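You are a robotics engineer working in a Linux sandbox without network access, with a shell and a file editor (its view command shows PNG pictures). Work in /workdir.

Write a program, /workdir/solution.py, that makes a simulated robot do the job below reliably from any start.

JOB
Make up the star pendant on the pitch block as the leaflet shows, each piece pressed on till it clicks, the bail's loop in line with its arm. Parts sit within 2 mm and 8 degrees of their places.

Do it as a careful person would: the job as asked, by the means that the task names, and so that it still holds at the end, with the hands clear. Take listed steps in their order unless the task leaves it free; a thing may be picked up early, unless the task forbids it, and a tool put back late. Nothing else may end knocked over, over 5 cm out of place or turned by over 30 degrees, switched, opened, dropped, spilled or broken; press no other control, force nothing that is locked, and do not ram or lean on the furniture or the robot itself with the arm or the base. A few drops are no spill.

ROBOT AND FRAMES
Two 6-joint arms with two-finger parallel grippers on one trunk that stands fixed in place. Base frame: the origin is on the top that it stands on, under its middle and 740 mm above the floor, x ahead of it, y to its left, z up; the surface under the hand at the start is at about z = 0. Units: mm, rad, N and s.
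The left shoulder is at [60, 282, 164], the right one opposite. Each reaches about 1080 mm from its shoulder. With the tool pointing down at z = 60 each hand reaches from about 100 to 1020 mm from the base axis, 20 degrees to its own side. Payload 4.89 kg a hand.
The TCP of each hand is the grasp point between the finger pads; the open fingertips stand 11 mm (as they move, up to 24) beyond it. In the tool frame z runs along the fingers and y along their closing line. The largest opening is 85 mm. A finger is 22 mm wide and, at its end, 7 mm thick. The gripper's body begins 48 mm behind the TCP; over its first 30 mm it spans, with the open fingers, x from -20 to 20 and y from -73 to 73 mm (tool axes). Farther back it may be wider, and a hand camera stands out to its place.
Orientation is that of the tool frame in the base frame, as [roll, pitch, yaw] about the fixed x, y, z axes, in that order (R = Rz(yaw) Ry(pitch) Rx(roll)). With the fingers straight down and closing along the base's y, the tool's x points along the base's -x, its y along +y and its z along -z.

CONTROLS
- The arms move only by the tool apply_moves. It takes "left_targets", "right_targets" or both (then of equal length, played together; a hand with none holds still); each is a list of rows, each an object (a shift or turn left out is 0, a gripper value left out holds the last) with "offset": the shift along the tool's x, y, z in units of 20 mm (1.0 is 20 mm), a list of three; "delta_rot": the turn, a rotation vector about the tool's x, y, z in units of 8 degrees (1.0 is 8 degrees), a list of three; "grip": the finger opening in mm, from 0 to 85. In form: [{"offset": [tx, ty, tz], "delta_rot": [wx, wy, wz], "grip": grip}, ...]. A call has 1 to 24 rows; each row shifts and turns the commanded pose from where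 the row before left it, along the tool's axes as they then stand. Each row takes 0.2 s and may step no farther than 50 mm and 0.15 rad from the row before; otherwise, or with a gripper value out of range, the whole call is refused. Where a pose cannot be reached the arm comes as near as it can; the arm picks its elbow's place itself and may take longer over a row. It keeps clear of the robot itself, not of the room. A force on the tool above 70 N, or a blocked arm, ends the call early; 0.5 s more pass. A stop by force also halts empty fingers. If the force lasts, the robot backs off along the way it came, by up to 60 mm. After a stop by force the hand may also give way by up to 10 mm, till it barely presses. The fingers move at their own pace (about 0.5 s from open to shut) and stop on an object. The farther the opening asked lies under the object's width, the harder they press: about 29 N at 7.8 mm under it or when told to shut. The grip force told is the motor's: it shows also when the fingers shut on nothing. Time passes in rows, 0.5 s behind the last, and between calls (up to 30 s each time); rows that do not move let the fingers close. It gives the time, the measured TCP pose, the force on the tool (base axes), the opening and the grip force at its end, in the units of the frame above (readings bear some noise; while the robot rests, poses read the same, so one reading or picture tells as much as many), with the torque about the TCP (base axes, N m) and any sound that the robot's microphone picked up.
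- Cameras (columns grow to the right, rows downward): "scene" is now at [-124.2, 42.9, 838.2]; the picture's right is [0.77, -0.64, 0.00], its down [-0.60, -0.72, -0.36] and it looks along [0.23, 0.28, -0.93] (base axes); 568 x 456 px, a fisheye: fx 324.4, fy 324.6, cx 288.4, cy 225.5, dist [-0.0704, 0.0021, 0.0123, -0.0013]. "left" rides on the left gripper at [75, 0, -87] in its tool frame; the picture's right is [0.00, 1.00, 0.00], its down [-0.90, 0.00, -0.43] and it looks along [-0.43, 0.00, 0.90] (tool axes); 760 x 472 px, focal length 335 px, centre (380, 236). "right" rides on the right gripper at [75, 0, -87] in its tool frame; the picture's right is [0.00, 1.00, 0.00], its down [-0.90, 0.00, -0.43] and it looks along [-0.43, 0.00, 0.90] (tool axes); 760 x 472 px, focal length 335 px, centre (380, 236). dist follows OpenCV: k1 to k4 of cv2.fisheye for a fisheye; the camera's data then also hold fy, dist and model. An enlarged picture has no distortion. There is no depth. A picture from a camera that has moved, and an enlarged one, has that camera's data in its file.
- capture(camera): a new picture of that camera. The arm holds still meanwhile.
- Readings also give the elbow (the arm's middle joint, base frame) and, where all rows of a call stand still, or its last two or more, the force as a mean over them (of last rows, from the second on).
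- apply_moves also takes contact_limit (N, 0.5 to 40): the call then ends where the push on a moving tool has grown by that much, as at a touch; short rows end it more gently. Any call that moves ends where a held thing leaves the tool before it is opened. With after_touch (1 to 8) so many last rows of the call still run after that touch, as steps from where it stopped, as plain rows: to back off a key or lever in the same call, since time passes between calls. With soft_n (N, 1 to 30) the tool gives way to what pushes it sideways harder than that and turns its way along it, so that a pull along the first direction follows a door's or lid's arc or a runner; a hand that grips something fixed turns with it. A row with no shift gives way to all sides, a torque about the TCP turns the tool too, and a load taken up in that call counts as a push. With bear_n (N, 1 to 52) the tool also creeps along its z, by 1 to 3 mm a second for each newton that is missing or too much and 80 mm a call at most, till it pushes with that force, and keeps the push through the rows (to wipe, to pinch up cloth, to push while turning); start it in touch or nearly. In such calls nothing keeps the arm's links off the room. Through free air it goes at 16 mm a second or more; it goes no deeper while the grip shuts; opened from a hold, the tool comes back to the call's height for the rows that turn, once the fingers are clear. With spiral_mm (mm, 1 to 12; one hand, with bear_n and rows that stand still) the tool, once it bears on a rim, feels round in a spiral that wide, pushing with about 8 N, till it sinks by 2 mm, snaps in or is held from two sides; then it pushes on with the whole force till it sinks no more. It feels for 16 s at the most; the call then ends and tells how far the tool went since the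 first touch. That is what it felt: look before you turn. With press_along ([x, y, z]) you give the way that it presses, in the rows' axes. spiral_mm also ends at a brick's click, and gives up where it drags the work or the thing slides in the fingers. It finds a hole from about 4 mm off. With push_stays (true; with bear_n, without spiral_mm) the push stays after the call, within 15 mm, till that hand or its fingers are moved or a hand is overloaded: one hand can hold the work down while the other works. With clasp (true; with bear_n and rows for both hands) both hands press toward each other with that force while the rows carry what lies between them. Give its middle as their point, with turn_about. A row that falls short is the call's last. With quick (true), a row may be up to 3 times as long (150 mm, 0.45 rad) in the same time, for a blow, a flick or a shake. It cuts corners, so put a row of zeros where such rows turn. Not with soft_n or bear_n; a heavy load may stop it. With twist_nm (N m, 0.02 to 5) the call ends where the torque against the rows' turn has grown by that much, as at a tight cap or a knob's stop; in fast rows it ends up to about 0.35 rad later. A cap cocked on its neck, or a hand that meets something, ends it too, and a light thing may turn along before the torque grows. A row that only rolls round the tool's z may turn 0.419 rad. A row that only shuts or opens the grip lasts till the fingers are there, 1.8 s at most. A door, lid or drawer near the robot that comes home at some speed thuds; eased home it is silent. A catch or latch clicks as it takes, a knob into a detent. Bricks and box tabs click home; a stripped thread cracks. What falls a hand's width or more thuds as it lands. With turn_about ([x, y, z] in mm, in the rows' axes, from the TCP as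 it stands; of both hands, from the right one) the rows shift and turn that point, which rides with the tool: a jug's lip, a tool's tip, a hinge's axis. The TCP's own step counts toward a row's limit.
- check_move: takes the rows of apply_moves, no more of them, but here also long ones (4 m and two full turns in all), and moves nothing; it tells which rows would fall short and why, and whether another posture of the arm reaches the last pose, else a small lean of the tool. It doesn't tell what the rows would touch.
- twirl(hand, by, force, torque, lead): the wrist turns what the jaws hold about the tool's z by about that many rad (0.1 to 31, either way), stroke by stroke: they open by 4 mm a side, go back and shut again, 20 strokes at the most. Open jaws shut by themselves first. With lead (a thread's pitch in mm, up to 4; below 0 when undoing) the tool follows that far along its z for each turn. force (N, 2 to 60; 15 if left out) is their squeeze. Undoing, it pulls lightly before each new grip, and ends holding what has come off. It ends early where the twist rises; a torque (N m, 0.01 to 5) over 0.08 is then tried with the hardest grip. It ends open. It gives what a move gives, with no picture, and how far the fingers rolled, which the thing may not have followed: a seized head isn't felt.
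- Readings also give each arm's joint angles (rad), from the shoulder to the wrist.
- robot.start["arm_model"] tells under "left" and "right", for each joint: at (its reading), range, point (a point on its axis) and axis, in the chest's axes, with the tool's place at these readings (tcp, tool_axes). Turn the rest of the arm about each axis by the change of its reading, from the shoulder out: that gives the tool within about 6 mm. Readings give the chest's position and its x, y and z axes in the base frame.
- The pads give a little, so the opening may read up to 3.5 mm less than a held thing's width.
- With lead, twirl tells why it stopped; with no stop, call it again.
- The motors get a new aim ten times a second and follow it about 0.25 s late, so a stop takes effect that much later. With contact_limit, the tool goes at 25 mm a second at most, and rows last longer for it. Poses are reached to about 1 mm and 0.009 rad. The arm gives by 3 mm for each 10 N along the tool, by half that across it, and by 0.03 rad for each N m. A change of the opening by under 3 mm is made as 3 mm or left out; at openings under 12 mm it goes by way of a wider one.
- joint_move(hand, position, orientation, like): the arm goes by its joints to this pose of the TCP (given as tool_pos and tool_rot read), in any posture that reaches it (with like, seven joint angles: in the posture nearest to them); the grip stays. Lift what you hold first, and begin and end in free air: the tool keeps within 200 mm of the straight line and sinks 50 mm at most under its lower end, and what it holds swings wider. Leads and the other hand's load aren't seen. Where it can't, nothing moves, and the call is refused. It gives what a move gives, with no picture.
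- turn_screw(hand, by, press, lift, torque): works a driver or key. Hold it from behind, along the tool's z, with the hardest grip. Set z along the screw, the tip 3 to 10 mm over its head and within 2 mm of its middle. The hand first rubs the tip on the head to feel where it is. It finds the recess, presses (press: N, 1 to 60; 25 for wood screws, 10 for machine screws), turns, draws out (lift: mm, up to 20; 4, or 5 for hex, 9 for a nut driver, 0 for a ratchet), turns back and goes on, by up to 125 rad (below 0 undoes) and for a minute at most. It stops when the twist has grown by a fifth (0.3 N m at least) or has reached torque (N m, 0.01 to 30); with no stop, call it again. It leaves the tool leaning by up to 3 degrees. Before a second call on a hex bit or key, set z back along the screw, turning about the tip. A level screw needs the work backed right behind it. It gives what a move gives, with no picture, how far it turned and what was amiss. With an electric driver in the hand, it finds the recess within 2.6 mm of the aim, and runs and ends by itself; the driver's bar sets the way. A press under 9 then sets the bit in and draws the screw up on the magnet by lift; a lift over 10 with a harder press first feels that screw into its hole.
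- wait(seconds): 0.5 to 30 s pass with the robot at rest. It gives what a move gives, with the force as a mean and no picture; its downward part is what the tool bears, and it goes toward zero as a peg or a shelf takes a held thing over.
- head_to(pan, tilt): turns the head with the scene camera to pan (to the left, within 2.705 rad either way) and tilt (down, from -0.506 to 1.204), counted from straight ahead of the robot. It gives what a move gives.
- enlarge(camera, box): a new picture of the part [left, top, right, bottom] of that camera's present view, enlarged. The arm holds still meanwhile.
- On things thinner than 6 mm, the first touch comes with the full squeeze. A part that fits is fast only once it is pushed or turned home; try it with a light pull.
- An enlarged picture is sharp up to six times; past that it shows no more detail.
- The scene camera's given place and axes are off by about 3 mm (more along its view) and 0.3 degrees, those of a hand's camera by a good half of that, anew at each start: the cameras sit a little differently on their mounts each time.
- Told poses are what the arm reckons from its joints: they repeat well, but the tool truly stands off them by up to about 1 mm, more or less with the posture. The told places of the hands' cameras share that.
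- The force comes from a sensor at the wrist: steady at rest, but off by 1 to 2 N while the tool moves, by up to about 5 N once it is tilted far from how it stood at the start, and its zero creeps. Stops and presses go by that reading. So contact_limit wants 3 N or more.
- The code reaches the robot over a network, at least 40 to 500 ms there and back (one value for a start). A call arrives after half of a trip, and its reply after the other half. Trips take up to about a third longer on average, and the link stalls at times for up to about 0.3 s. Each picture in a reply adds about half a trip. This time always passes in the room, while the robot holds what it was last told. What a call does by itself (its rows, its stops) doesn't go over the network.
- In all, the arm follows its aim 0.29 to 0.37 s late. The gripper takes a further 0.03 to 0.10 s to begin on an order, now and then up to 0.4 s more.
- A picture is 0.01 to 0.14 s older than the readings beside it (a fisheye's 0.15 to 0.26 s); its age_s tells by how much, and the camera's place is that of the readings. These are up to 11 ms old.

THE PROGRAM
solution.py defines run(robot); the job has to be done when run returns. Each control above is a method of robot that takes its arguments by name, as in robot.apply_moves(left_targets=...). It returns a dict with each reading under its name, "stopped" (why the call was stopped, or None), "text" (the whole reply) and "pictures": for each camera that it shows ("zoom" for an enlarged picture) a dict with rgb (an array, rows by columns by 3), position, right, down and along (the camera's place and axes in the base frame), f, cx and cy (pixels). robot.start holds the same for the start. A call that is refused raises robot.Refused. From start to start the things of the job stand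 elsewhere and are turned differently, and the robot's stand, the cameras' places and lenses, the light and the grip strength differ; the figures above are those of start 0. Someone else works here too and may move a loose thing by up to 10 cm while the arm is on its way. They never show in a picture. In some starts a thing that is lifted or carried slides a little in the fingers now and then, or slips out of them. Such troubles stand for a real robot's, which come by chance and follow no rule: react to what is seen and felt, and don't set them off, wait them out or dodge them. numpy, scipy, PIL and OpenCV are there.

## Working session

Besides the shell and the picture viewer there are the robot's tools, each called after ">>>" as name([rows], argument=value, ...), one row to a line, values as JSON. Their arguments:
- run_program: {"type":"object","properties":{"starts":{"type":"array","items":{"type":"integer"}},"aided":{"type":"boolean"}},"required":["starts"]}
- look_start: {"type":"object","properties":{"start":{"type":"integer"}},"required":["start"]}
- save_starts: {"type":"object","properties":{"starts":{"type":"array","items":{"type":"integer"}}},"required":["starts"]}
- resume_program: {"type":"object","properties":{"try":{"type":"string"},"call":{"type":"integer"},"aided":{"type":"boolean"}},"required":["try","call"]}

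Start 0 reads:
time_s: 0.0
left_tool_pos: [625.1, 286.6, 330.5]
left_tool_rot: [3.142, 0.002, -3.141]
left_ft_force: [0.0, 0.0, 0.0]
left_torque: [0.0, 0.0, 0.0]
left_width: 85.3
left_gripper_force: 0.1
left_joint angles: [-0.002, 0.171, 0.0, 1.426, 1.599, 1.571, 0.0]
left_elbow: [133.0, 413.0, 582.8]
right_tool_pos: [508.6, -237.5, 351.0]
right_tool_rot: [3.142, 0.0, -3.141]
right_ft_force: [0.0, 0.0, 0.0]
right_torque: [0.0, 0.0, 0.0]
right_width: 85.3
right_gripper_force: 0.0
right_joint angles: [0.106, -0.063, 0.0, 1.621, 1.559, 1.571, 0.105]
right_elbow: [33.0, -416.0, 588.1]
chest position: [0.1, 0.0, 164.1]
chest axes: [[1.0, 0.0, 0.0], [0.0, 1.0, 0.0], [0.0, 0.0, 1.0]]
head pan, tilt: [0.876, 1.201]
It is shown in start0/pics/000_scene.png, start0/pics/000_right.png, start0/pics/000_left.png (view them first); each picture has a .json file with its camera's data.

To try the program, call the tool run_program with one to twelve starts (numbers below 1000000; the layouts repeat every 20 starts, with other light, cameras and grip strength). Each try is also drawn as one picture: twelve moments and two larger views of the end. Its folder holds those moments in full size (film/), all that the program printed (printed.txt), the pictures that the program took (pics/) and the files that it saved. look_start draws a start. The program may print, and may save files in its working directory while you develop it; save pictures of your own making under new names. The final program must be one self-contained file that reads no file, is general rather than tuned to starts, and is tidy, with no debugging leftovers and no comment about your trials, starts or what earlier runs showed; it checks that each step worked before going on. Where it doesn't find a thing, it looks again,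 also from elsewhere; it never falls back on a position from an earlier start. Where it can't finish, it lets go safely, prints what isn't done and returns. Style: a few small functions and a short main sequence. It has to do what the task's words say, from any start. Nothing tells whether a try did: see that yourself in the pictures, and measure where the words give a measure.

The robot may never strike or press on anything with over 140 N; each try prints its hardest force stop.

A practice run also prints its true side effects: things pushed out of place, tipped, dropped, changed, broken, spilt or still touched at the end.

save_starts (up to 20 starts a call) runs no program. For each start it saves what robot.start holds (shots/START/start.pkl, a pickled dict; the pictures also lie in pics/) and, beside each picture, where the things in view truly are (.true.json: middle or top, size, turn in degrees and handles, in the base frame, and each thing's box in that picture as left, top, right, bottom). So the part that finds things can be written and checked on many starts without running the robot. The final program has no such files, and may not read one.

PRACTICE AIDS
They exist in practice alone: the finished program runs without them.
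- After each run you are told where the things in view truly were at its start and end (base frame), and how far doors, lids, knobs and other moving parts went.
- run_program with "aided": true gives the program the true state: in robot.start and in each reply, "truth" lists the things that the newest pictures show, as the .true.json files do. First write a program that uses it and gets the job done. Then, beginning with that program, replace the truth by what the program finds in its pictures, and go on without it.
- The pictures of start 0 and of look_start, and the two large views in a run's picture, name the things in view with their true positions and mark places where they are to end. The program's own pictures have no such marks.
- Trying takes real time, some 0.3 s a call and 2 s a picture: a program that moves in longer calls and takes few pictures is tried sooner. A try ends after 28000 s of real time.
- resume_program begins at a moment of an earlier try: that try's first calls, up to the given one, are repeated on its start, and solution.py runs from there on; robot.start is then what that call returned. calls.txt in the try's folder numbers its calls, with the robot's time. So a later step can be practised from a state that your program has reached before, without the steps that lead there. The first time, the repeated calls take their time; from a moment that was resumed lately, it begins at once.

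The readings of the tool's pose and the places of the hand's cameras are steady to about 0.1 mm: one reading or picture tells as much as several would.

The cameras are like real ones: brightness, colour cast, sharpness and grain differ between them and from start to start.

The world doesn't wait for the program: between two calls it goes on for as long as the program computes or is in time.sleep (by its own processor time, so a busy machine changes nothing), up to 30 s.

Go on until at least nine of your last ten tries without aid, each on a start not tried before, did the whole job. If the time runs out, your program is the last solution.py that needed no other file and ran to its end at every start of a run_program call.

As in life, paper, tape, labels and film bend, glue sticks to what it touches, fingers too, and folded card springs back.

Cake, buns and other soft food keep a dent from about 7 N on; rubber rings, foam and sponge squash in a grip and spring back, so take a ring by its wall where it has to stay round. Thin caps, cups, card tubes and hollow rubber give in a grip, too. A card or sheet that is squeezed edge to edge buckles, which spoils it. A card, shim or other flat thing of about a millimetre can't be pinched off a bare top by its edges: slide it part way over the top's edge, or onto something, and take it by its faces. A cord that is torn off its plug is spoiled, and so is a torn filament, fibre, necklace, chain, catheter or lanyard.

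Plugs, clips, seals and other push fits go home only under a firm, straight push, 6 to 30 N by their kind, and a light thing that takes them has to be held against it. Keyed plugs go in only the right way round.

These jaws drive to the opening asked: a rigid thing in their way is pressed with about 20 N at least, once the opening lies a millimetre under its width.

```bash
cd /workdir; ls -laR . | head -50; cat start0/pics/*.json; nproc; free -g; python3 -c "import cv2, numpy, scipy; print(cv2.__version__, numpy.__version__, scipy.__version__)"
```

```text
.:
total 16
drwxr-xr-x  4 agent agent 4096 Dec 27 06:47 .
drwxr-xr-x 22 root  root  4096 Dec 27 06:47 ..
drwxr-xr-x  2 agent agent 4096 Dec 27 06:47 pics
drwxr-xr-x  3 agent agent 4096 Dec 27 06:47 start0

./pics:
total 8
drwxr-xr-x 2 agent agent 4096 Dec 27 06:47 .
drwxr-xr-x 4 agent agent 4096 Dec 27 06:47 ..

./start0:
total 12
drwxr-xr-x 3 agent agent 4096 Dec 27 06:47 .
drwxr-xr-x 4 agent agent 4096 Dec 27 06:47 ..
drwxr-xr-x 2 agent agent 4096 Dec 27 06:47 pics

./start0/pics:
total 1160
drwxr-xr-x 2 agent agent   4096 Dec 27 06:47 .
drwxr-xr-x 3 agent agent   4096 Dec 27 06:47 ..
-rw-r--r-- 1 agent agent    194 Jan  1  1970 000_left.json
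-rw-r--r-- 1 agent agent 363734 Jan  1  1970 000_left.png
-rw-r--r-- 1 agent agent    195 Jan  1  1970 000_right.json
-rw-r--r-- 1 agent agent 416851 Jan  1  1970 000_right.png
-rw-r--r-- 1 agent agent    269 Jan  1  1970 000_scene.json
-rw-r--r-- 1 agent agent 381158 Jan  1  1970 000_scene.png
{"position": [549.9, 286.5, 418.3], "right": [-0.0006, 1.0, -0.0012], "down": [0.9025, 0.0011, 0.4308], "along": [0.4308, -0.0007, -0.9025], "f": 335.4, "cx": 380.0, "cy": 236.0, "age_s": 0.048}{"position": [432.5, -238.2, 437.5], "right": [-0.0007, 1.0, -0.0012], "down": [0.9029, 0.0011, 0.4297], "along": [0.4297, -0.0008, -0.9029], "f": 335.4, "cx": 380.0, "cy": 236.0, "age_s": 0.027}{"position": [-124.2, 42.9, 838.2], "right": [0.768, -0.6404, 0.0], "down": [-0.5969, -0.7158, -0.3624], "along": [0.2321, 0.2783, -0.932], "f": 324.4, "cx": 288.4, "cy": 225.5, "fy": 324.6, "dist": [-0.0704, 0.0021, 0.0123, -0.0013], "model": "fisheye", "age_s": 0.23}2
               total        used        free      shared  buff/cache   available
Mem:               3           0           3           0           0           3
Swap:              0           0           0
4.12.0 2.3.5 1.16.1
```

View /workdir/start0/pics/000_scene.png

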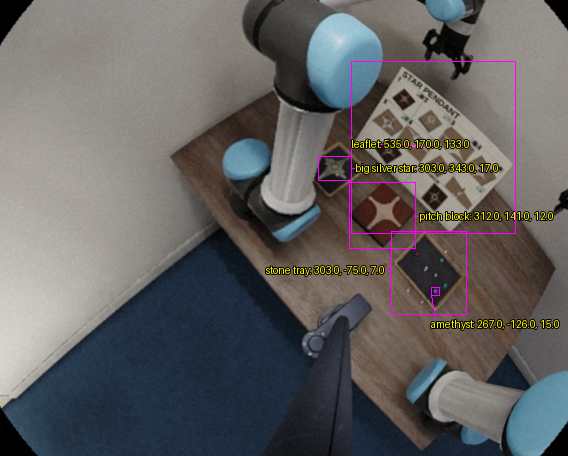

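View /workdir/start0/pics/000_right.png

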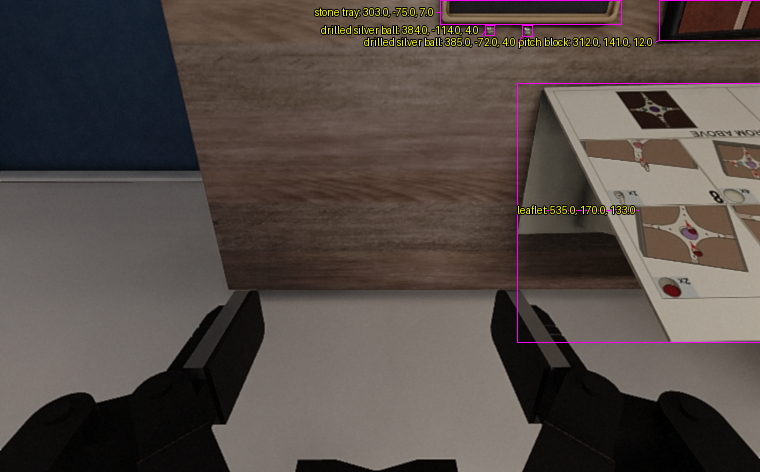

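View /workdir/start0/pics/000_left.png

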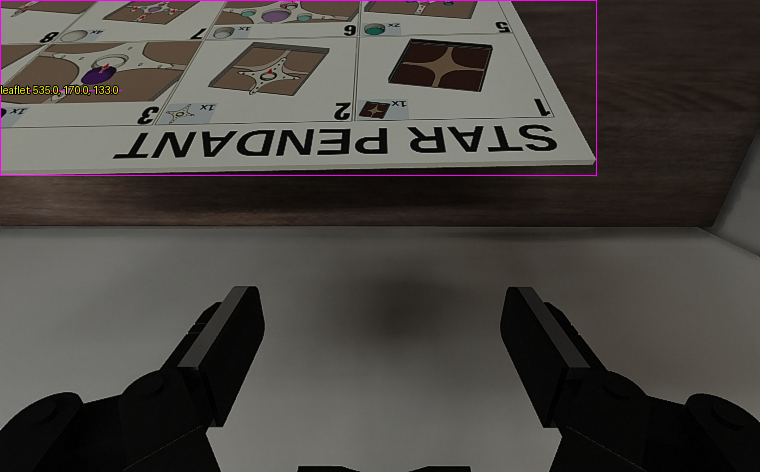

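>>> save_starts(starts=[0,1,2,3,4,5,6,7,8,9,10,11,12,13,14,15,16,17,18,19])

```text
shots/0: start.pkl, pics/000_scene.true.json, pics/000_right.true.json, pics/000_left.true.json
shots/1: start.pkl, pics/000_scene.true.json, pics/000_right.true.json, pics/000_left.true.json
shots/2: start.pkl, pics/000_scene.true.json, pics/000_right.true.json, pics/000_left.true.json
shots/3: start.pkl, pics/000_scene.true.json, pics/000_right.true.json, pics/000_left.true.json
shots/4: start.pkl, pics/000_scene.true.json, pics/000_right.true.json, pics/000_left.true.json
shots/5: start.pkl, pics/000_scene.true.json, pics/000_right.true.json, pics/000_left.true.json
shots/6: start.pkl, pics/000_scene.true.json, pics/000_right.true.json, pics/000_left.true.json
shots/7: start.pkl, pics/000_scene.true.json, pics/000_right.true.json, pics/000_left.true.json
shots/8: start.pkl, pics/000_scene.true.json, pics/000_right.true.json, pics/000_left.true.json
shots/9: start.pkl, pics/000_scene.true.json, pics/000_right.true.json, pics/000_left.true.json
shots/10: start.pkl, pics/000_scene.true.json, pics/000_right.true.json, pics/000_left.true.json
shots/11: start.pkl, pics/000_scene.true.json, pics/000_right.true.json, pics/000_left.true.json
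shots/12: start.pkl, pics/000_scene.true.json, pics/000_right.true.json, pics/000_left.true.json
shots/13: start.pkl, pics/000_scene.true.json, pics/000_right.true.json, pics/000_left.true.json
shots/14: start.pkl, pics/000_scene.true.json, pics/000_right.true.json, pics/000_left.true.json
shots/15: start.pkl, pics/000_scene.true.json, pics/000_right.true.json, pics/000_left.true.json
shots/16: start.pkl, pics/000_scene.true.json, pics/000_right.true.json, pics/000_left.true.json
shots/17: start.pkl, pics/000_scene.true.json, pics/000_right.true.json, pics/000_left.true.json
shots/18: start.pkl, pics/000_scene.true.json, pics/000_right.true.json, pics/000_left.true.json
shots/19: start.pkl, pics/000_scene.true.json, pics/000_right.true.json, pics/000_left.true.json
```

>>> look_start(start=1)

```text
time_s: 0.0
left_tool_pos: [546.9, 125.1, 320.9]
left_tool_rot: [-3.14, 0.002, -3.142]
left_ft_force: [0.0, 0.0, 0.0]
left_torque: [0.0, 0.0, 0.0]
left_width: 85.3
left_gripper_force: 0.2
left_joint angles: [0.307, 0.145, 0.0, 1.482, 1.628, 1.569, 0.307]
left_elbow: [116.0, 394.8, 585.0]
right_tool_pos: [594.7, -298.7, 256.9]
right_tool_rot: [3.14, 0.0, 3.14]
right_ft_force: [0.0, 0.0, 0.0]
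right_torque: [0.0, 0.0, 0.0]
right_width: 85.3
right_gripper_force: 0.0
right_joint angles: [-0.024, 0.115, 0.0, 1.679, 1.796, 1.569, -0.023]
right_elbow: [109.1, -413.9, 586.1]
chest position: [0.1, 0.2, 163.8]
chest axes: [[1.0, 0.0, 0.0], [0.0, 1.0, 0.0], [0.0, 0.0, 1.0]]
head pan, tilt: [0.298, 0.801]
pictures: runs/002_start1/pics/000_scene.png, runs/002_start1/pics/000_right.png, runs/002_start1/pics/000_left.png
```

```bash
cd /workdir; ls shots/0 shots/0/pics; cat shots/0/pics/*.true.json; python3 -c "
import pickle
d=pickle.load(open('shots/0/start.pkl','rb'))
for k,v in d.items():
    if k=='pictures':
        for c,p in v.items(): print(c,{a:(b.shape if hasattr(b,'shape') and a=='rgb' else b) for a,b in p.items()})
    else: print(k,repr(v))
"
```

```text
shots/0:
pics
start.pkl

shots/0/pics:
000_left.json
000_left.png
000_left.true.json
000_right.json
000_right.png
000_right.true.json
000_scene.json
000_scene.png
000_scene.true.json
{"time_s": 0.0, "things": [{"name": "pitch block", "centre": [312.0, 141.0, 12.0], "size": [134.0, 156.0, 24.0], "yaw": -87.0, "tilt": 0, "foot_top_z": [0.0, 24.0]}, {"name": "big silver star", "centre": [303.0, 343.0, 17.0], "size": [102.0, 132.0, 8.0], "yaw": -91.0, "tilt": 0, "foot_top_z": [13.0, 21.0]}, {"name": "amethyst", "centre": [267.0, -126.0, 15.0], "size": [21.0, 21.0, 17.0], "yaw": 76.0, "tilt": 0, "foot_top_z": [6.0, 23.0]}, {"name": "drilled silver ball", "centre": [384.0, -114.0, 4.0], "size": [10.0, 10.0, 9.0], "yaw": 116.0, "tilt": 0, "foot_top_z": [0.0, 9.0]}, {"name": "drilled silver ball", "centre": [385.0, -72.0, 4.0], "size": [10.0, 10.0, 9.0], "yaw": -29.0, "tilt": 0, "foot_top_z": [0.0, 9.0]}, {"name": "leaflet", "centre": [535.0, 170.0, 133.0], "size": [420.0, 193.0, 265.0], "yaw": -89.0, "tilt": 0, "foot_top_z":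 [0.0, 265.0], "box": [0, 0, 596, 175]}, {"name": "stone tray", "centre": [303.0, -75.0, 7.0], "size": [190.0, 150.0, 13.0], "yaw": -90.0, "tilt": 0, "foot_top_z": [0.0, 13.0]}]}{"time_s": 0.0, "things": [{"name": "pitch block", "centre": [312.0, 141.0, 12.0], "size": [134.0, 156.0, 24.0], "yaw": -87.0, "tilt": 0, "foot_top_z": [0.0, 24.0], "box": [659, 0, 760, 40]}, {"name": "big silver star", "centre": [303.0, 343.0, 17.0], "size": [102.0, 132.0, 8.0], "yaw": -91.0, "tilt": 0, "foot_top_z": [13.0, 21.0]}, {"name": "amethyst", "centre": [267.0, -126.0, 15.0], "size": [21.0, 21.0, 17.0], "yaw": 76.0, "tilt": 0, "foot_top_z": [6.0, 23.0]}, {"name": "drilled silver ball", "centre": [384.0, -114.0, 4.0], "size": [10.0, 10.0, 9.0], "yaw": 116.0, "tilt": 0, "foot_top_z": [0.0, 9.0], "box": [485, 25, 494, 35]}, {"name": "drilled silver ball", "centre": [385.0, -72.0, 4.0], "size": [10.0, 10.0, 9.0], "yaw": -29.0, "tilt": 0, "foot_top_z": [0.0, 9.0], "box": [522, 25, 532, 36]}, {"name": "leaflet", "centre": [535.0, 170.0, 133.0], "size": [420.0, 193.0, 265.0], "yaw": -89.0, "tilt": 0, "foot_top_z": [0.0, 265.0], "box": [517, 83, 760, 342]}, {"name": "stone tray", "centre": [303.0, -75.0, 7.0], "size": [190.0, 150.0, 13.0], "yaw": -90.0, "tilt": 0, "foot_top_z": [0.0, 13.0], "box": [440, 0, 621, 24]}]}{"time_s": 0.0, "things": [{"name": "pitch block", "centre": [312.0, 141.0, 12.0], "size": [134.0, 156.0, 24.0], "yaw": -87.0, "tilt": 0, "foot_top_z": [0.0, 24.0], "box": [349, 182, 415, 248]}, {"name": "big silver star", "centre": [303.0, 343.0, 17.0], "size": [102.0, 132.0, 8.0], "yaw": -91.0, "tilt": 0, "foot_top_z": [13.0, 21.0], "box": [318, 156, 351, 180]}, {"name": "amethyst", "centre": [267.0, -126.0, 15.0], "size": [21.0, 21.0, 17.0], "yaw": 76.0, "tilt": 0, "foot_top_z":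 [6.0, 23.0], "box": [431, 287, 439, 295]}, {"name": "drilled silver ball", "centre": [384.0, -114.0, 4.0], "size": [10.0, 10.0, 9.0], "yaw": 116.0, "tilt": 0, "foot_top_z": [0.0, 9.0]}, {"name": "drilled silver ball", "centre": [385.0, -72.0, 4.0], "size": [10.0, 10.0, 9.0], "yaw": -29.0, "tilt": 0, "foot_top_z": [0.0, 9.0]}, {"name": "leaflet", "centre": [535.0, 170.0, 133.0], "size": [420.0, 193.0, 265.0], "yaw": -89.0, "tilt": 0, "foot_top_z": [0.0, 265.0], "box": [351, 61, 515, 233]}, {"name": "stone tray", "centre": [303.0, -75.0, 7.0], "size": [190.0, 150.0, 13.0], "yaw": -90.0, "tilt": 0, "foot_top_z": [0.0, 13.0], "box": [391, 231, 466, 314]}]}stopped None
text 'time_s: 0.0\nleft_tool_pos: [625.1, 286.6, 330.5]\nleft_tool_rot: [3.142, 0.002, -3.141]\nleft_ft_force: [0.0, 0.0, 0.0]\nleft_torque: [0.0, 0.0, 0.0]\nleft_width: 85.3\nleft_gripper_force: 0.1\nleft_joint angles: [-0.002, 0.171, 0.0, 1.426, 1.599, 1.571, 0.0]\nleft_elbow: [133.0, 413.0, 582.8]\nright_tool_pos: [508.6, -237.5, 351.0]\nright_tool_rot: [3.142, 0.0, -3.141]\nright_ft_force: [0.0, 0.0, 0.0]\nright_torque: [0.0, 0.0, 0.0]\nright_width: 85.3\nright_gripper_force: 0.0\nright_joint angles: [0.106, -0.063, 0.0, 1.621, 1.559, 1.571, 0.105]\nright_elbow: [33.0, -416.0, 588.1]\nchest position: [0.1, 0.0, 164.1]\nchest axes: [[1.0, 0.0, 0.0], [0.0, 1.0, 0.0], [0.0, 0.0, 1.0]]\nhead pan, tilt: [0.876, 1.201]'
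time_s 0.0
left_tool_pos [625.1, 286.6, 330.5]
left_tool_rot [3.142, 0.002, -3.141]
left_ft_force [0.0, 0.0, 0.0]
left_torque [0.0, 0.0, 0.0]
left_width 85.3
left_gripper_force 0.1
left_joint angles [-0.002, 0.171, 0.0, 1.426, 1.599, 1.571, 0.0]
left_elbow [133.0, 413.0, 582.8]
right_tool_pos [508.6, -237.5, 351.0]
right_tool_rot [3.142, 0.0, -3.141]
right_ft_force [0.0, 0.0, 0.0]
right_torque [0.0, 0.0, 0.0]
right_width 85.3
right_gripper_force 0.0
right_joint angles [0.106, -0.063, 0.0, 1.621, 1.559, 1.571, 0.105]
right_elbow [33.0, -416.0, 588.1]
chest position [0.1, 0.0, 164.1]
chest axes [[1.0, 0.0, 0.0], [0.0, 1.0, 0.0], [0.0, 0.0, 1.0]]
head pan, tilt [0.876, 1.201]
scene {'position': array([-124.2,   42.9,  838.2]), 'right': array([ 0.768 , -0.6404,  0.    ]), 'down': array([-0.5969, -0.7158, -0.3624]), 'along': array([ 0.2321,  0.2783, -0.932 ]), 'f': 324.4, 'cx': 288.4, 'cy': 225.5, 'fy': 324.6, 'dist': array([-0.0704,  0.0021,  0.0123, -0.0013]), 'model': 'fisheye', 'age_s': 0.23, 'rgb': (456, 568, 3)}
right {'position': array([ 432.5, -238.2,  437.5]), 'right': array([-7.0e-04,  1.0e+00, -1.2e-03]), 'down': array([0.9029, 0.0011, 0.4297]), 'along': array([ 4.297e-01, -8.000e-04, -9.029e-01]), 'f': 335.4, 'cx': 380.0, 'cy': 236.0, 'age_s': 0.027, 'rgb': (472, 760, 3)}
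left {'position': array([549.9, 286.5, 418.3]), 'right': array([-6.0e-04,  1.0e+00, -1.2e-03]), 'down': array([0.9025, 0.0011, 0.4308]), 'along': array([ 4.308e-01, -7.000e-04, -9.025e-01]), 'f': 335.4, 'cx': 380.0, 'cy': 236.0, 'age_s': 0.048, 'rgb': (472, 760, 3)}
arm_model {'left': {'at': [-0.00105, 0.17191, 0.0, 1.42576, 1.59907, 1.57097, -0.0007], 'range': [[-2.96706, 2.96706], [-1.65806, 1.95477], [0.0, 0.0], [0.03491, 2.86234], [-1.15192, 4.76475], [-2.96706, 2.96706], [-3.05433, 3.05433]], 'point': [[60.0, 420.0, 0.0], [60.1, 282.0, 0.0], [60.1, 282.0, 0.0], [132.7, 413.1, 418.8], [524.6, 413.5, 408.3], [524.7, 286.5, 408.3], [624.8, 286.6, 308.4]], 'axis': [[0.0, 0.0, -1.0], [-0.0011, 1.0, 0.0], [0.0, 0.0, 0.0], [-0.0011, 1.0, 0.0], [0.0011, -1.0, 0.0], [1.0, 0.0011, 0.0014], [-0.0014, -0.0002, 1.0]], 'slides': [False, False, False, False, False, False, False], 'tcp': [625.1, 286.7, 166.4], 'tool_axes': [[-1.0, -0.0004, -0.0014], [-0.0004, 1.0, 0.0002], [0.0014, 0.0002, -1.0]]}, 'right': {'at': [0.10559, -0.06336, 0.0, 1.62211, 1.5591, 1.5708, 0.10507], 'range': [[-2.96706, 2.96706], [-1.65806, 1.95477], [0.0, 0.0], [0.03491, 2.86234], [-1.15192, 4.76475], [-2.96706, 2.96706], [-3.05433, 3.05433]], 'point': [[60.0, -420.0, 0.0], [45.4, -282.8, 0.0], [45.4, -282.8, 0.0], [32.5, -415.9, 424.2], [422.3, -374.5, 428.9], [408.9, -248.2, 428.9], [508.4, -237.7, 329.0]], 'axis': [[0.0, 0.0, 1.0], [-0.1055, 0.9944, 0.0], [0.0, 0.0, 0.0], [-0.1055, 0.9944, 0.0], [0.1055, -0.9944, 0.0], [-0.9944, -0.1055, -0.0004], [0.0004, 0.0, -1.0]], 'slides': [False, False, False, False, False, False, False], 'tcp': [508.4, -237.7, 186.9], 'tool_axes': [[-1.0, -0.0006, -0.0004], [-0.0006, 1.0, 0.0], [0.0004, 0.0, -1.0]]}}
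```

```bash
cd /workdir; python3 -c "
from PIL import Image
import numpy as np
for b in range(2):
    W=Image.new('RGB',(568*4,456*3))
    for i in range(10):
        W.paste(Image.open(f'shots/{b*10+i}/pics/000_scene.png'),((i%4)*568,(i//4)*456))
    W.save(f'pics/m{b}.png')
"
```

```text
(no output)
```

View /workdir/pics/m0.png

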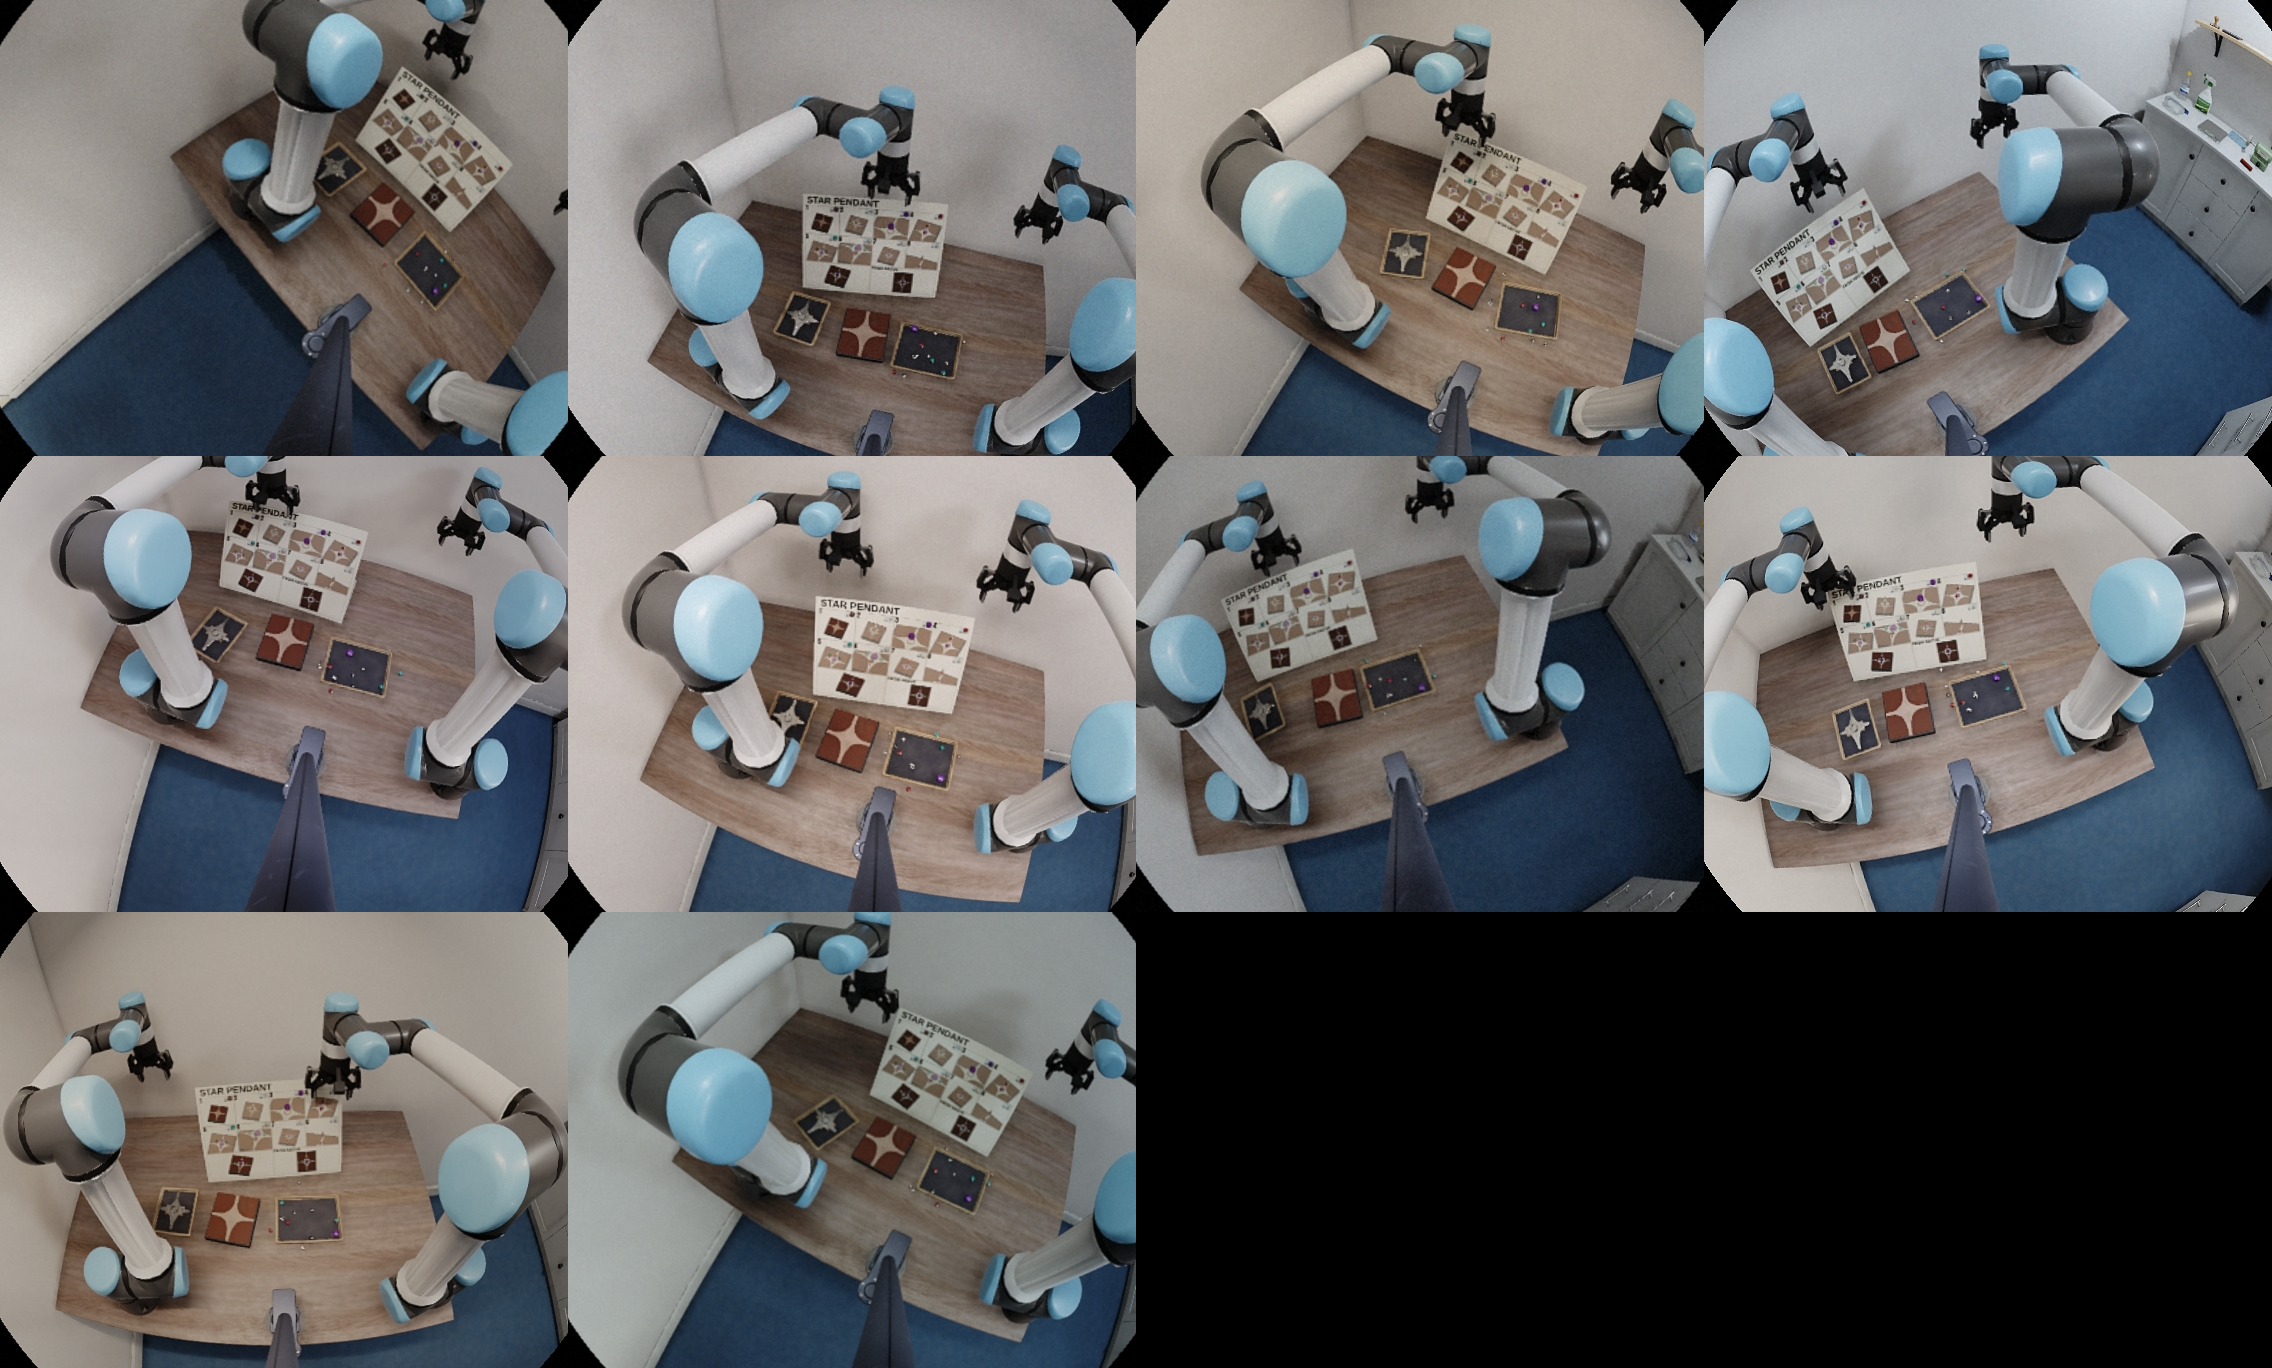

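View /workdir/pics/m1.png

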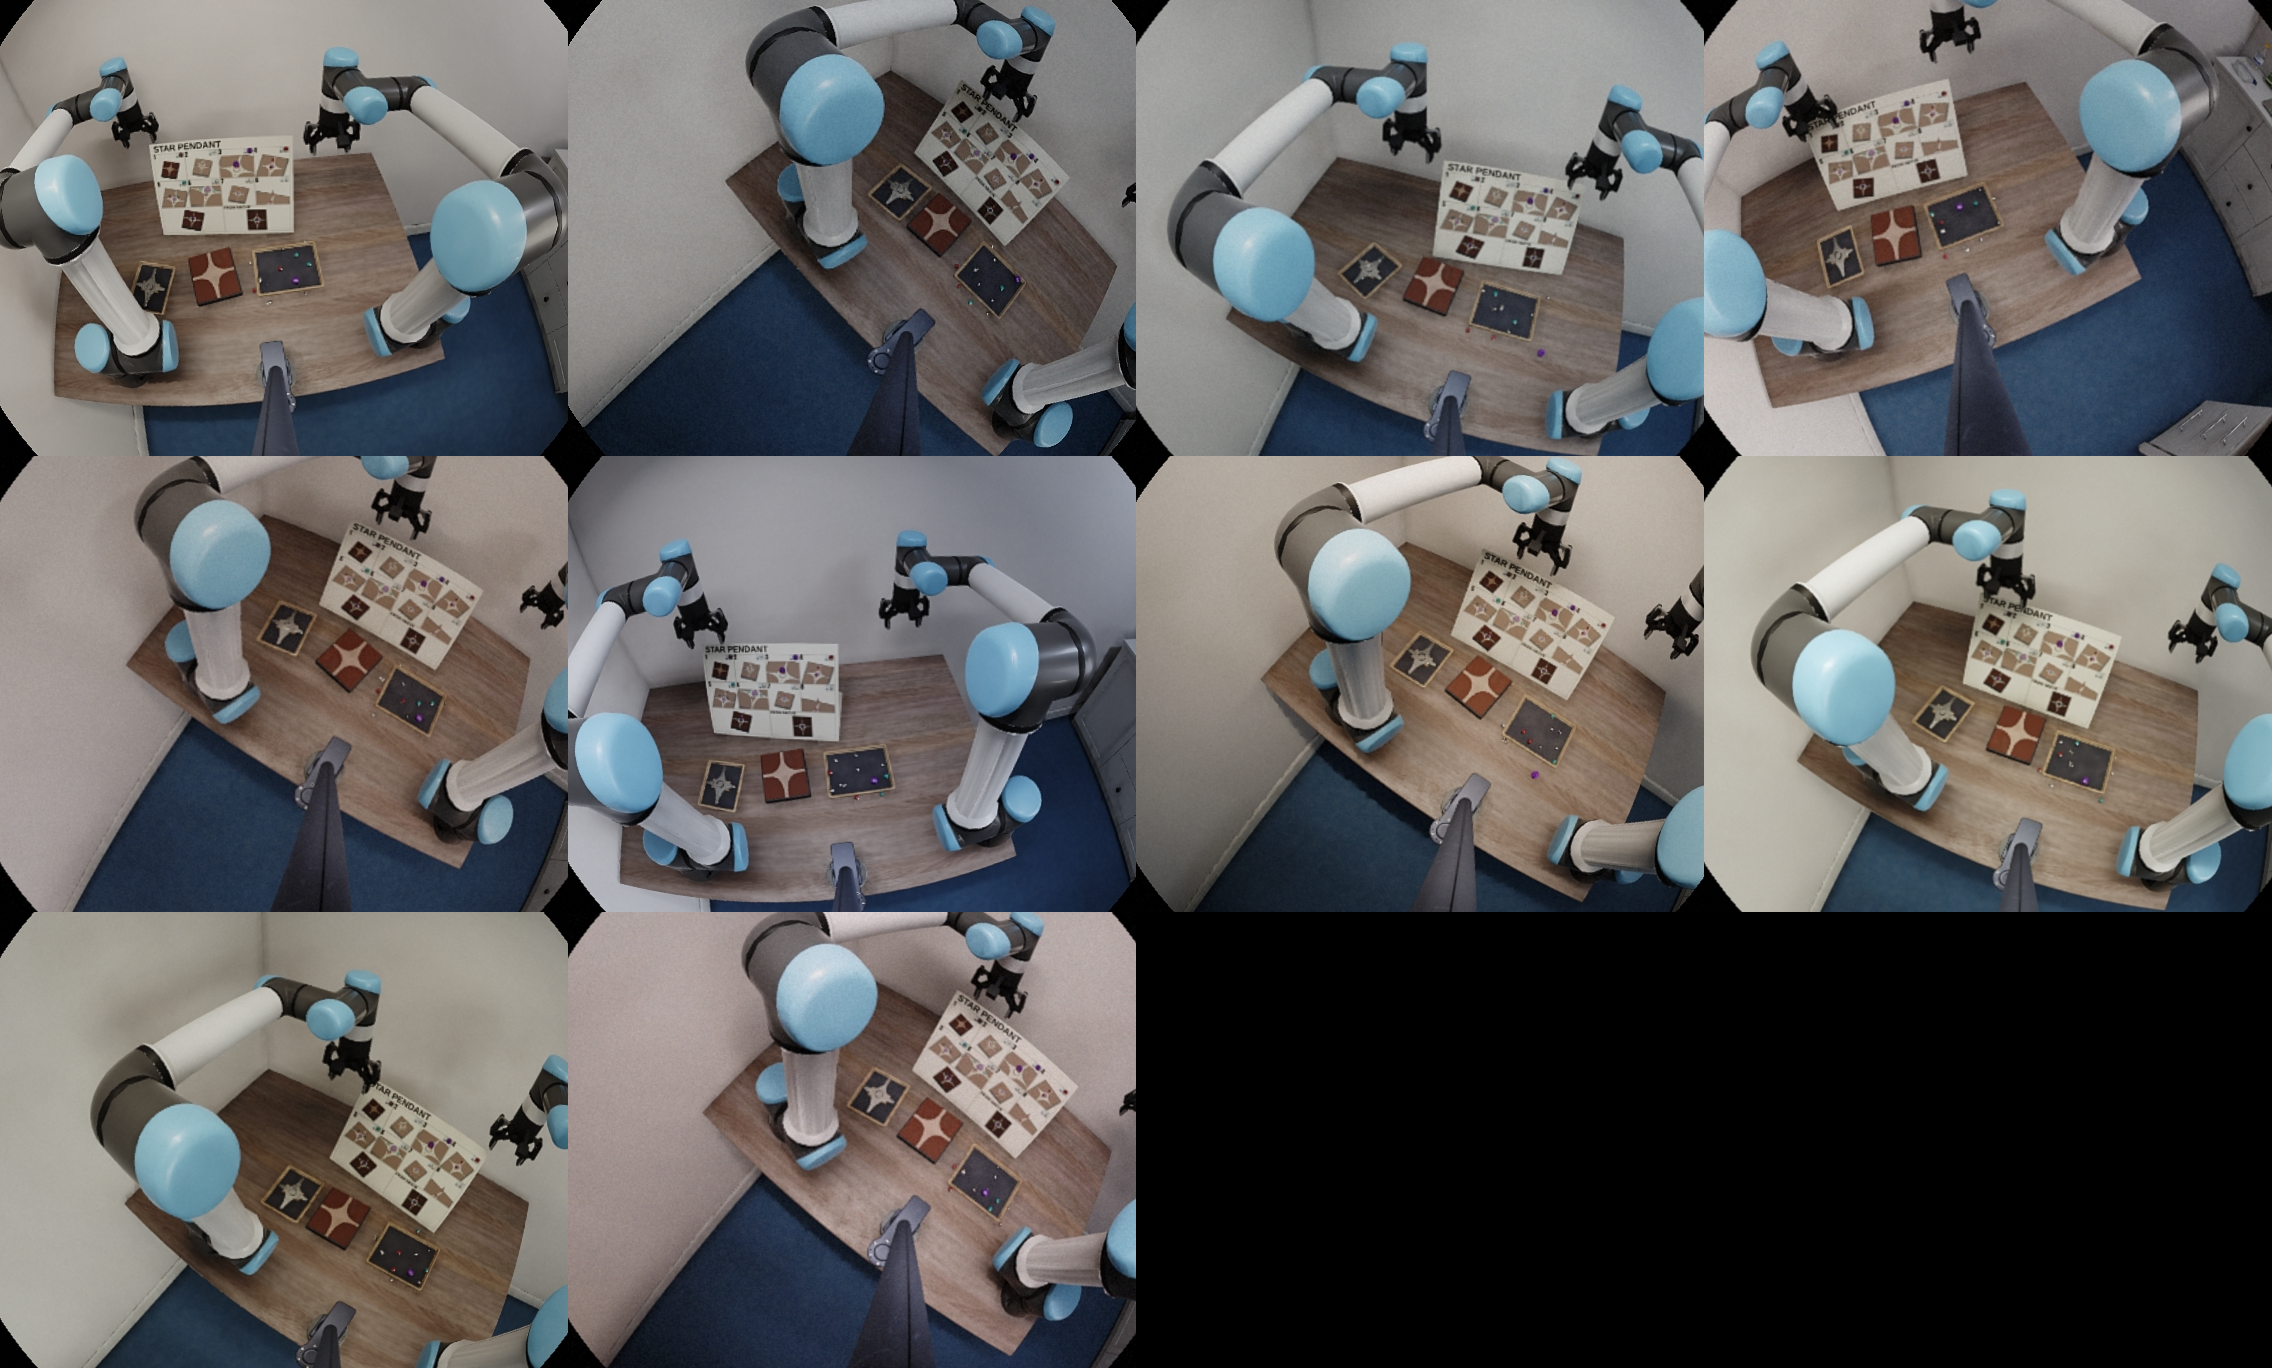

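```bash
cd /workdir; python3 -c "
import json,pickle
for s in range(20):
    d=pickle.load(open(f'shots/{s}/start.pkl','rb'))
    t=json.load(open(f'shots/{s}/pics/000_scene.true.json'))['things']
    print(s,d['left_tool_pos'],d['right_tool_pos'],d['chest position'],d['pictures']['left']['f'],d['pictures']['right']['f'])
    print('   ',' | '.join(f\"{x['name'][:12]} {[int(v) for v in x['centre']]} {int(x['yaw'])}\" for x in t))
"
```

```text
0 [625.1, 286.6, 330.5] [508.6, -237.5, 351.0] [0.1, 0.0, 164.1] 335.4 335.4
    pitch block [312, 141, 12] -87 | big silver s [303, 343, 17] -91 | amethyst [267, -126, 15] 76 | drilled silv [384, -114, 4] 116 | drilled silv [385, -72, 4] -29 | leaflet [535, 170, 133] -89 | stone tray [303, -75, 7] -90
1 [546.9, 125.1, 320.9] [594.7, -298.7, 256.9] [0.1, 0.2, 163.8] 335.4 335.4
    pitch block [303, 115, 12] -83 | big silver s [300, 307, 17] -90 | leaflet [543, 162, 133] -78 | plate tray [301, 307, 7] -90 | stone tray [303, -75, 7] -90
2 [508.6, 236.4, 337.0] [518.3, -214.9, 338.7] [0.2, 0.1, 163.9] 335.4 335.4
    pitch block [318, 119, 12] -94 | big silver s [314, 310, 17] -71 | amethyst [318, -107, 15] -161 | drilled silv [382, 19, 4] -97 | leaflet [544, 101, 133] -93 | plate tray [315, 310, 7] -71 | stone tray [303, -95, 7] -78
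3 [561.1, -1.0, 339.0] [543.1, -506.8, 295.5] [-0.0, -0.0, 164.0] 335.4 335.4
    pitch block [298, 38, 12] -95 | big silver s [307, 196, 17] -90 | leaflet [538, 89, 133] -81
4 [582.0, 252.2, 277.5] [666.7, -286.0, 247.6] [0.2, 0.1, 163.9] 335.4 335.4
    pitch block [323, 144, 12] -91 | big silver s [293, 354, 17] -106 | leaflet [548, 199, 133] -96 | plate tray [294, 354, 7] -106
5 [566.3, 250.3, 281.6] [535.6, -167.2, 323.2] [-0.0, 0.1, 164.0] 335.4 335.4
    pitch block [199, 135, 12] -93 | big silver s [208, 320, 17] -89 | leaflet [433, 84, 133] -83
6 [639.7, 157.8, 257.5] [671.7, -308.0, 265.1] [0.1, -0.0, 163.9] 335.4 335.4
    pitch block [303, 110, 12] -94 | big silver s [337, 357, 17] -81 | leaflet [549, 153, 133] -89 | plate tray [338, 357, 7] -81
7 [521.0, 208.3, 267.3] [545.6, -269.0, 316.6] [-0.1, 0.1, 164.0] 335.4 335.4
    pitch block [269, 104, 12] -93 | big silver s [262, 272, 17] -84 | leaflet [491, 36, 133] -97 | plate tray [263, 273, 7] -84
8 [663.8, 393.1, 255.7] [542.9, -142.2, 261.3] [0.2, -0.1, 164.1] 335.4 335.4
    pitch block [304, 142, 12] -101 | big silver s [329, 326, 17] -94 | drilled silv [429, -54, 4] -19 | leaflet [546, 26, 133] -86 | stone tray [303, -75, 7] -90 | plate tray [330, 326, 7] -94
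9 [474.0, 300.5, 318.7] [590.7, -250.7, 267.4] [-0.2, 0.0, 164.2] 335.4 335.4
    pitch block [303, 151, 12] -93 | big silver s [298, 344, 17] -113 | drilled silv [387, -17, 4] -117 | drilled silv [353, -41, 10] -128 | leaflet [534, 56, 133] -94 | plate tray [298, 344, 7] -113 | stone tray [303, -75, 7] -90
10 [668.0, 326.2, 252.0] [513.6, -225.9, 256.0] [-0.2, -0.1, 164.1] 335.4 335.4
    pitch block [307, 138, 12] -81 | big silver s [293, 342, 17] -106 | drilled silv [383, -142, 4] -137 | leaflet [544, 82, 133] -98 | stone tray [303, -75, 7] -90 | plate tray [294, 342, 7] -106
11 [525.4, 195.5, 330.1] [650.3, -294.0, 288.2] [-0.2, 0.1, 164.2] 335.4 335.4
    pitch block [317, 149, 12] -88 | big silver s [311, 305, 17] -87 | amethyst [361, -138, 15] 159 | drilled silv [385, -14, 4] -99 | leaflet [533, 156, 133] -95 | plate tray [312, 305, 7] -87
12 [486.0, 280.8, 329.4] [533.6, -173.5, 332.5] [-0.1, -0.0, 163.9] 335.4 335.4
    pitch block [318, 154, 12] -92 | big silver s [297, 355, 17] -111 | amethyst [211, -204, 9] -79 | turquoise se [351, -25, 12] 61 | drilled silv [351, 12, 10] 106 | drilled silv [392, -188, 4] -24 | leaflet [546, 2, 133] -80 | plate tray [298, 354, 7] -111 | stone tray [311, -70, 7] -89
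13 [517.6, 217.0, 264.7] [534.3, -171.9, 336.8] [0.0, -0.2, 164.1] 335.4 335.4
    pitch block [267, 124, 12] -99 | big silver s [271, 309, 17] -88 | leaflet [491, 65, 133] -97 | plate tray [272, 309, 7] -88 | stone tray [253, -75, 7] -90
14 [546.4, 130.0, 336.1] [639.1, -348.3, 253.4] [0.1, 0.1, 164.1] 335.4 335.4
    pitch block [313, 94, 12] 77 | big silver s [307, 304, 17] -83 | leaflet [532, 55, 133] -90 | plate tray [308, 304, 7] -83
15 [556.8, 297.8, 337.8] [635.3, -259.5, 251.2] [-0.0, -0.1, 163.8] 335.4 335.4
    pitch block [312, 140, 12] -86 | big silver s [293, 342, 17] -101 | leaflet [545, 159, 133] -100 | plate tray [294, 342, 7] -101
16 [539.9, 152.7, 331.3] [514.4, -224.6, 345.2] [0.0, 0.0, 164.1] 335.4 335.4
    pitch block [318, 146, 12] -97 | big silver s [297, 337, 17] -89 | amethyst [180, -124, 9] -164 | leaflet [527, 108, 133] -88 | stone tray [303, -75, 7] -90 | plate tray [298, 337, 7] -89
17 [505.0, 245.2, 323.9] [584.7, -269.7, 274.2] [0.0, -0.1, 163.9] 335.4 335.4
    pitch block [319, 126, 12] 91 | big silver s [301, 358, 17] -99 | amethyst [248, -104, 15] 155 | leaflet [519, 139, 133] -91 | plate tray [302, 357, 7] -99 | stone tray [303, -75, 7] -90
18 [490.1, 273.4, 330.4] [531.1, -179.5, 323.6] [-0.2, -0.0, 164.1] 335.4 335.4
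    pitch block [305, 152, 12] -89 | big silver s [299, 311, 17] -88 | amethyst [263, -115, 15] -90 | turquoise se [399, -78, 6] 5 | leaflet [543, 65, 133] -98 | plate tray [300, 311, 7] -88 | stone tray [303, -75, 7] -90
19 [545.9, 131.6, 299.0] [548.1, -377.1, 294.0] [0.0, 0.1, 164.0] 335.4 335.4
    pitch block [278, 95, 12] -90 | big silver s [269, 275, 17] -82 | amethyst [223, -136, 15] 5 | leaflet [488, 35, 133] -95 | plate tray [270, 276, 7] -82
```

```bash
mkdir -p /workdir/dev && cd /workdir && cat > dev/base.py <<'EOF'
import numpy as np, cv2, pickle, json
from scipy.spatial.transform import Rotation as Rot

DOWN = np.array([[-1., 0, 0], [0, 1, 0], [0, 0, -1]])

def Rz(a): return Rot.from_euler('z', a).as_matrix()
def Ry(a): return Rot.from_euler('y', a).as_matrix()
def Rx(a): return Rot.from_euler('x', a).as_matrix()

class Arm:
    def __init__(s, robot, side):
        s.r, s.side = robot, side
        s.take(robot.start); s.sync()
    def take(s, rep):
        s.rep = rep
        s.pos = np.array(rep[s.side + '_tool_pos'], float)
        s.rot = Rot.from_euler('xyz', rep[s.side + '_tool_rot']).as_matrix()
        s.force = np.array(rep[s.side + '_ft_force'], float)
        s.width = rep[s.side + '_width']
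    def sync(s):
        s.cp, s.cr = s.pos.copy(), s.rot.copy()
    def rows(s, p, R, step=40., grip=None):
        p = np.array(p, float)
        rv = Rot.from_matrix(s.cr.T @ R).as_rotvec()
        n = int(max(1, np.ceil(np.linalg.norm(p - s.cp) / step), np.ceil(np.linalg.norm(rv) / 0.14)))
        d = (p - s.cp) / n; out = []
        for i in range(n):
            row = {'offset': list(s.cr.T @ d / 20), 'delta_rot': list(rv / n / np.radians(8))}
            if grip is not None: row['grip'] = grip
            out.append(row)
            s.cr = s.cr @ Rot.from_rotvec(rv / n).as_matrix()
        s.cp = p
        return out
    def run(s, rows, **kw):
        for i in range(0, len(rows), 24):
            rep = s.r.apply_moves(**{s.side + '_targets': rows[i:i + 24]}, **kw)
            s.take(rep)
            if rep['stopped']:
                print('STOP', rep['stopped']); s.sync(); break
        return rep
    def go(s, p, R=None, step=40., grip=None, **kw):
        return s.run(s.rows(p, s.cr if R is None else R, step, grip), **kw)

def save(name, rep):
    pickle.dump(rep, open(name + '.pkl', 'wb'))
EOF
cat > dev/e1.py <<'EOF'
def run(robot):
    L, R = Arm(robot, 'left'), Arm(robot, 'right')
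    print(robot.start.get('truth'))
    rep = L.go([400, 170, 360], DOWN); print(rep['text'], rep['pictures'].keys())
    # camera facing the leaflet
    Rl = Ry(np.radians(-25)) @ DOWN
    rep = L.go([400, 170, 260], Rl); print(rep['text'])
    rep = robot.capture(camera='left'); print(rep['text']); save('leaf', rep)
    k = 0
    for y in (0, 118, 236):
        for x in (140, 300, 460):
            rep = robot.enlarge(camera='left', box=[x - 20, y, x + 180, y + 130]); save(f'leaf{k}', rep); k += 1
    print(rep['text'])
    L.go([330, 343, 260], DOWN)
    L.go([330, 343, 120], DOWN)
    rep = robot.capture(camera='left'); save('star', rep)
    rep = robot.enlarge(camera='left', box=[230, 30, 530, 260]); save('starz', rep)
    L.go([340, 141, 120], DOWN)
    rep = robot.capture(camera='left'); save('block', rep)
    rep = robot.enlarge(camera='left', box=[230, 30, 530, 260]); save('blockz', rep)
    L.go([330, 343, 260], DOWN)
    R.go([330, -75, 351], DOWN)
    R.go([330, -75, 130], DOWN)
    rep = robot.capture(camera='right'); save('tray', rep)
    print(rep.get('truth'))
    rep = robot.enlarge(camera='right', box=[230, 0, 530, 260]); save('trayz', rep)
EOF
cat dev/base.py dev/e1.py > solution.py
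```

```text
(no output)
```

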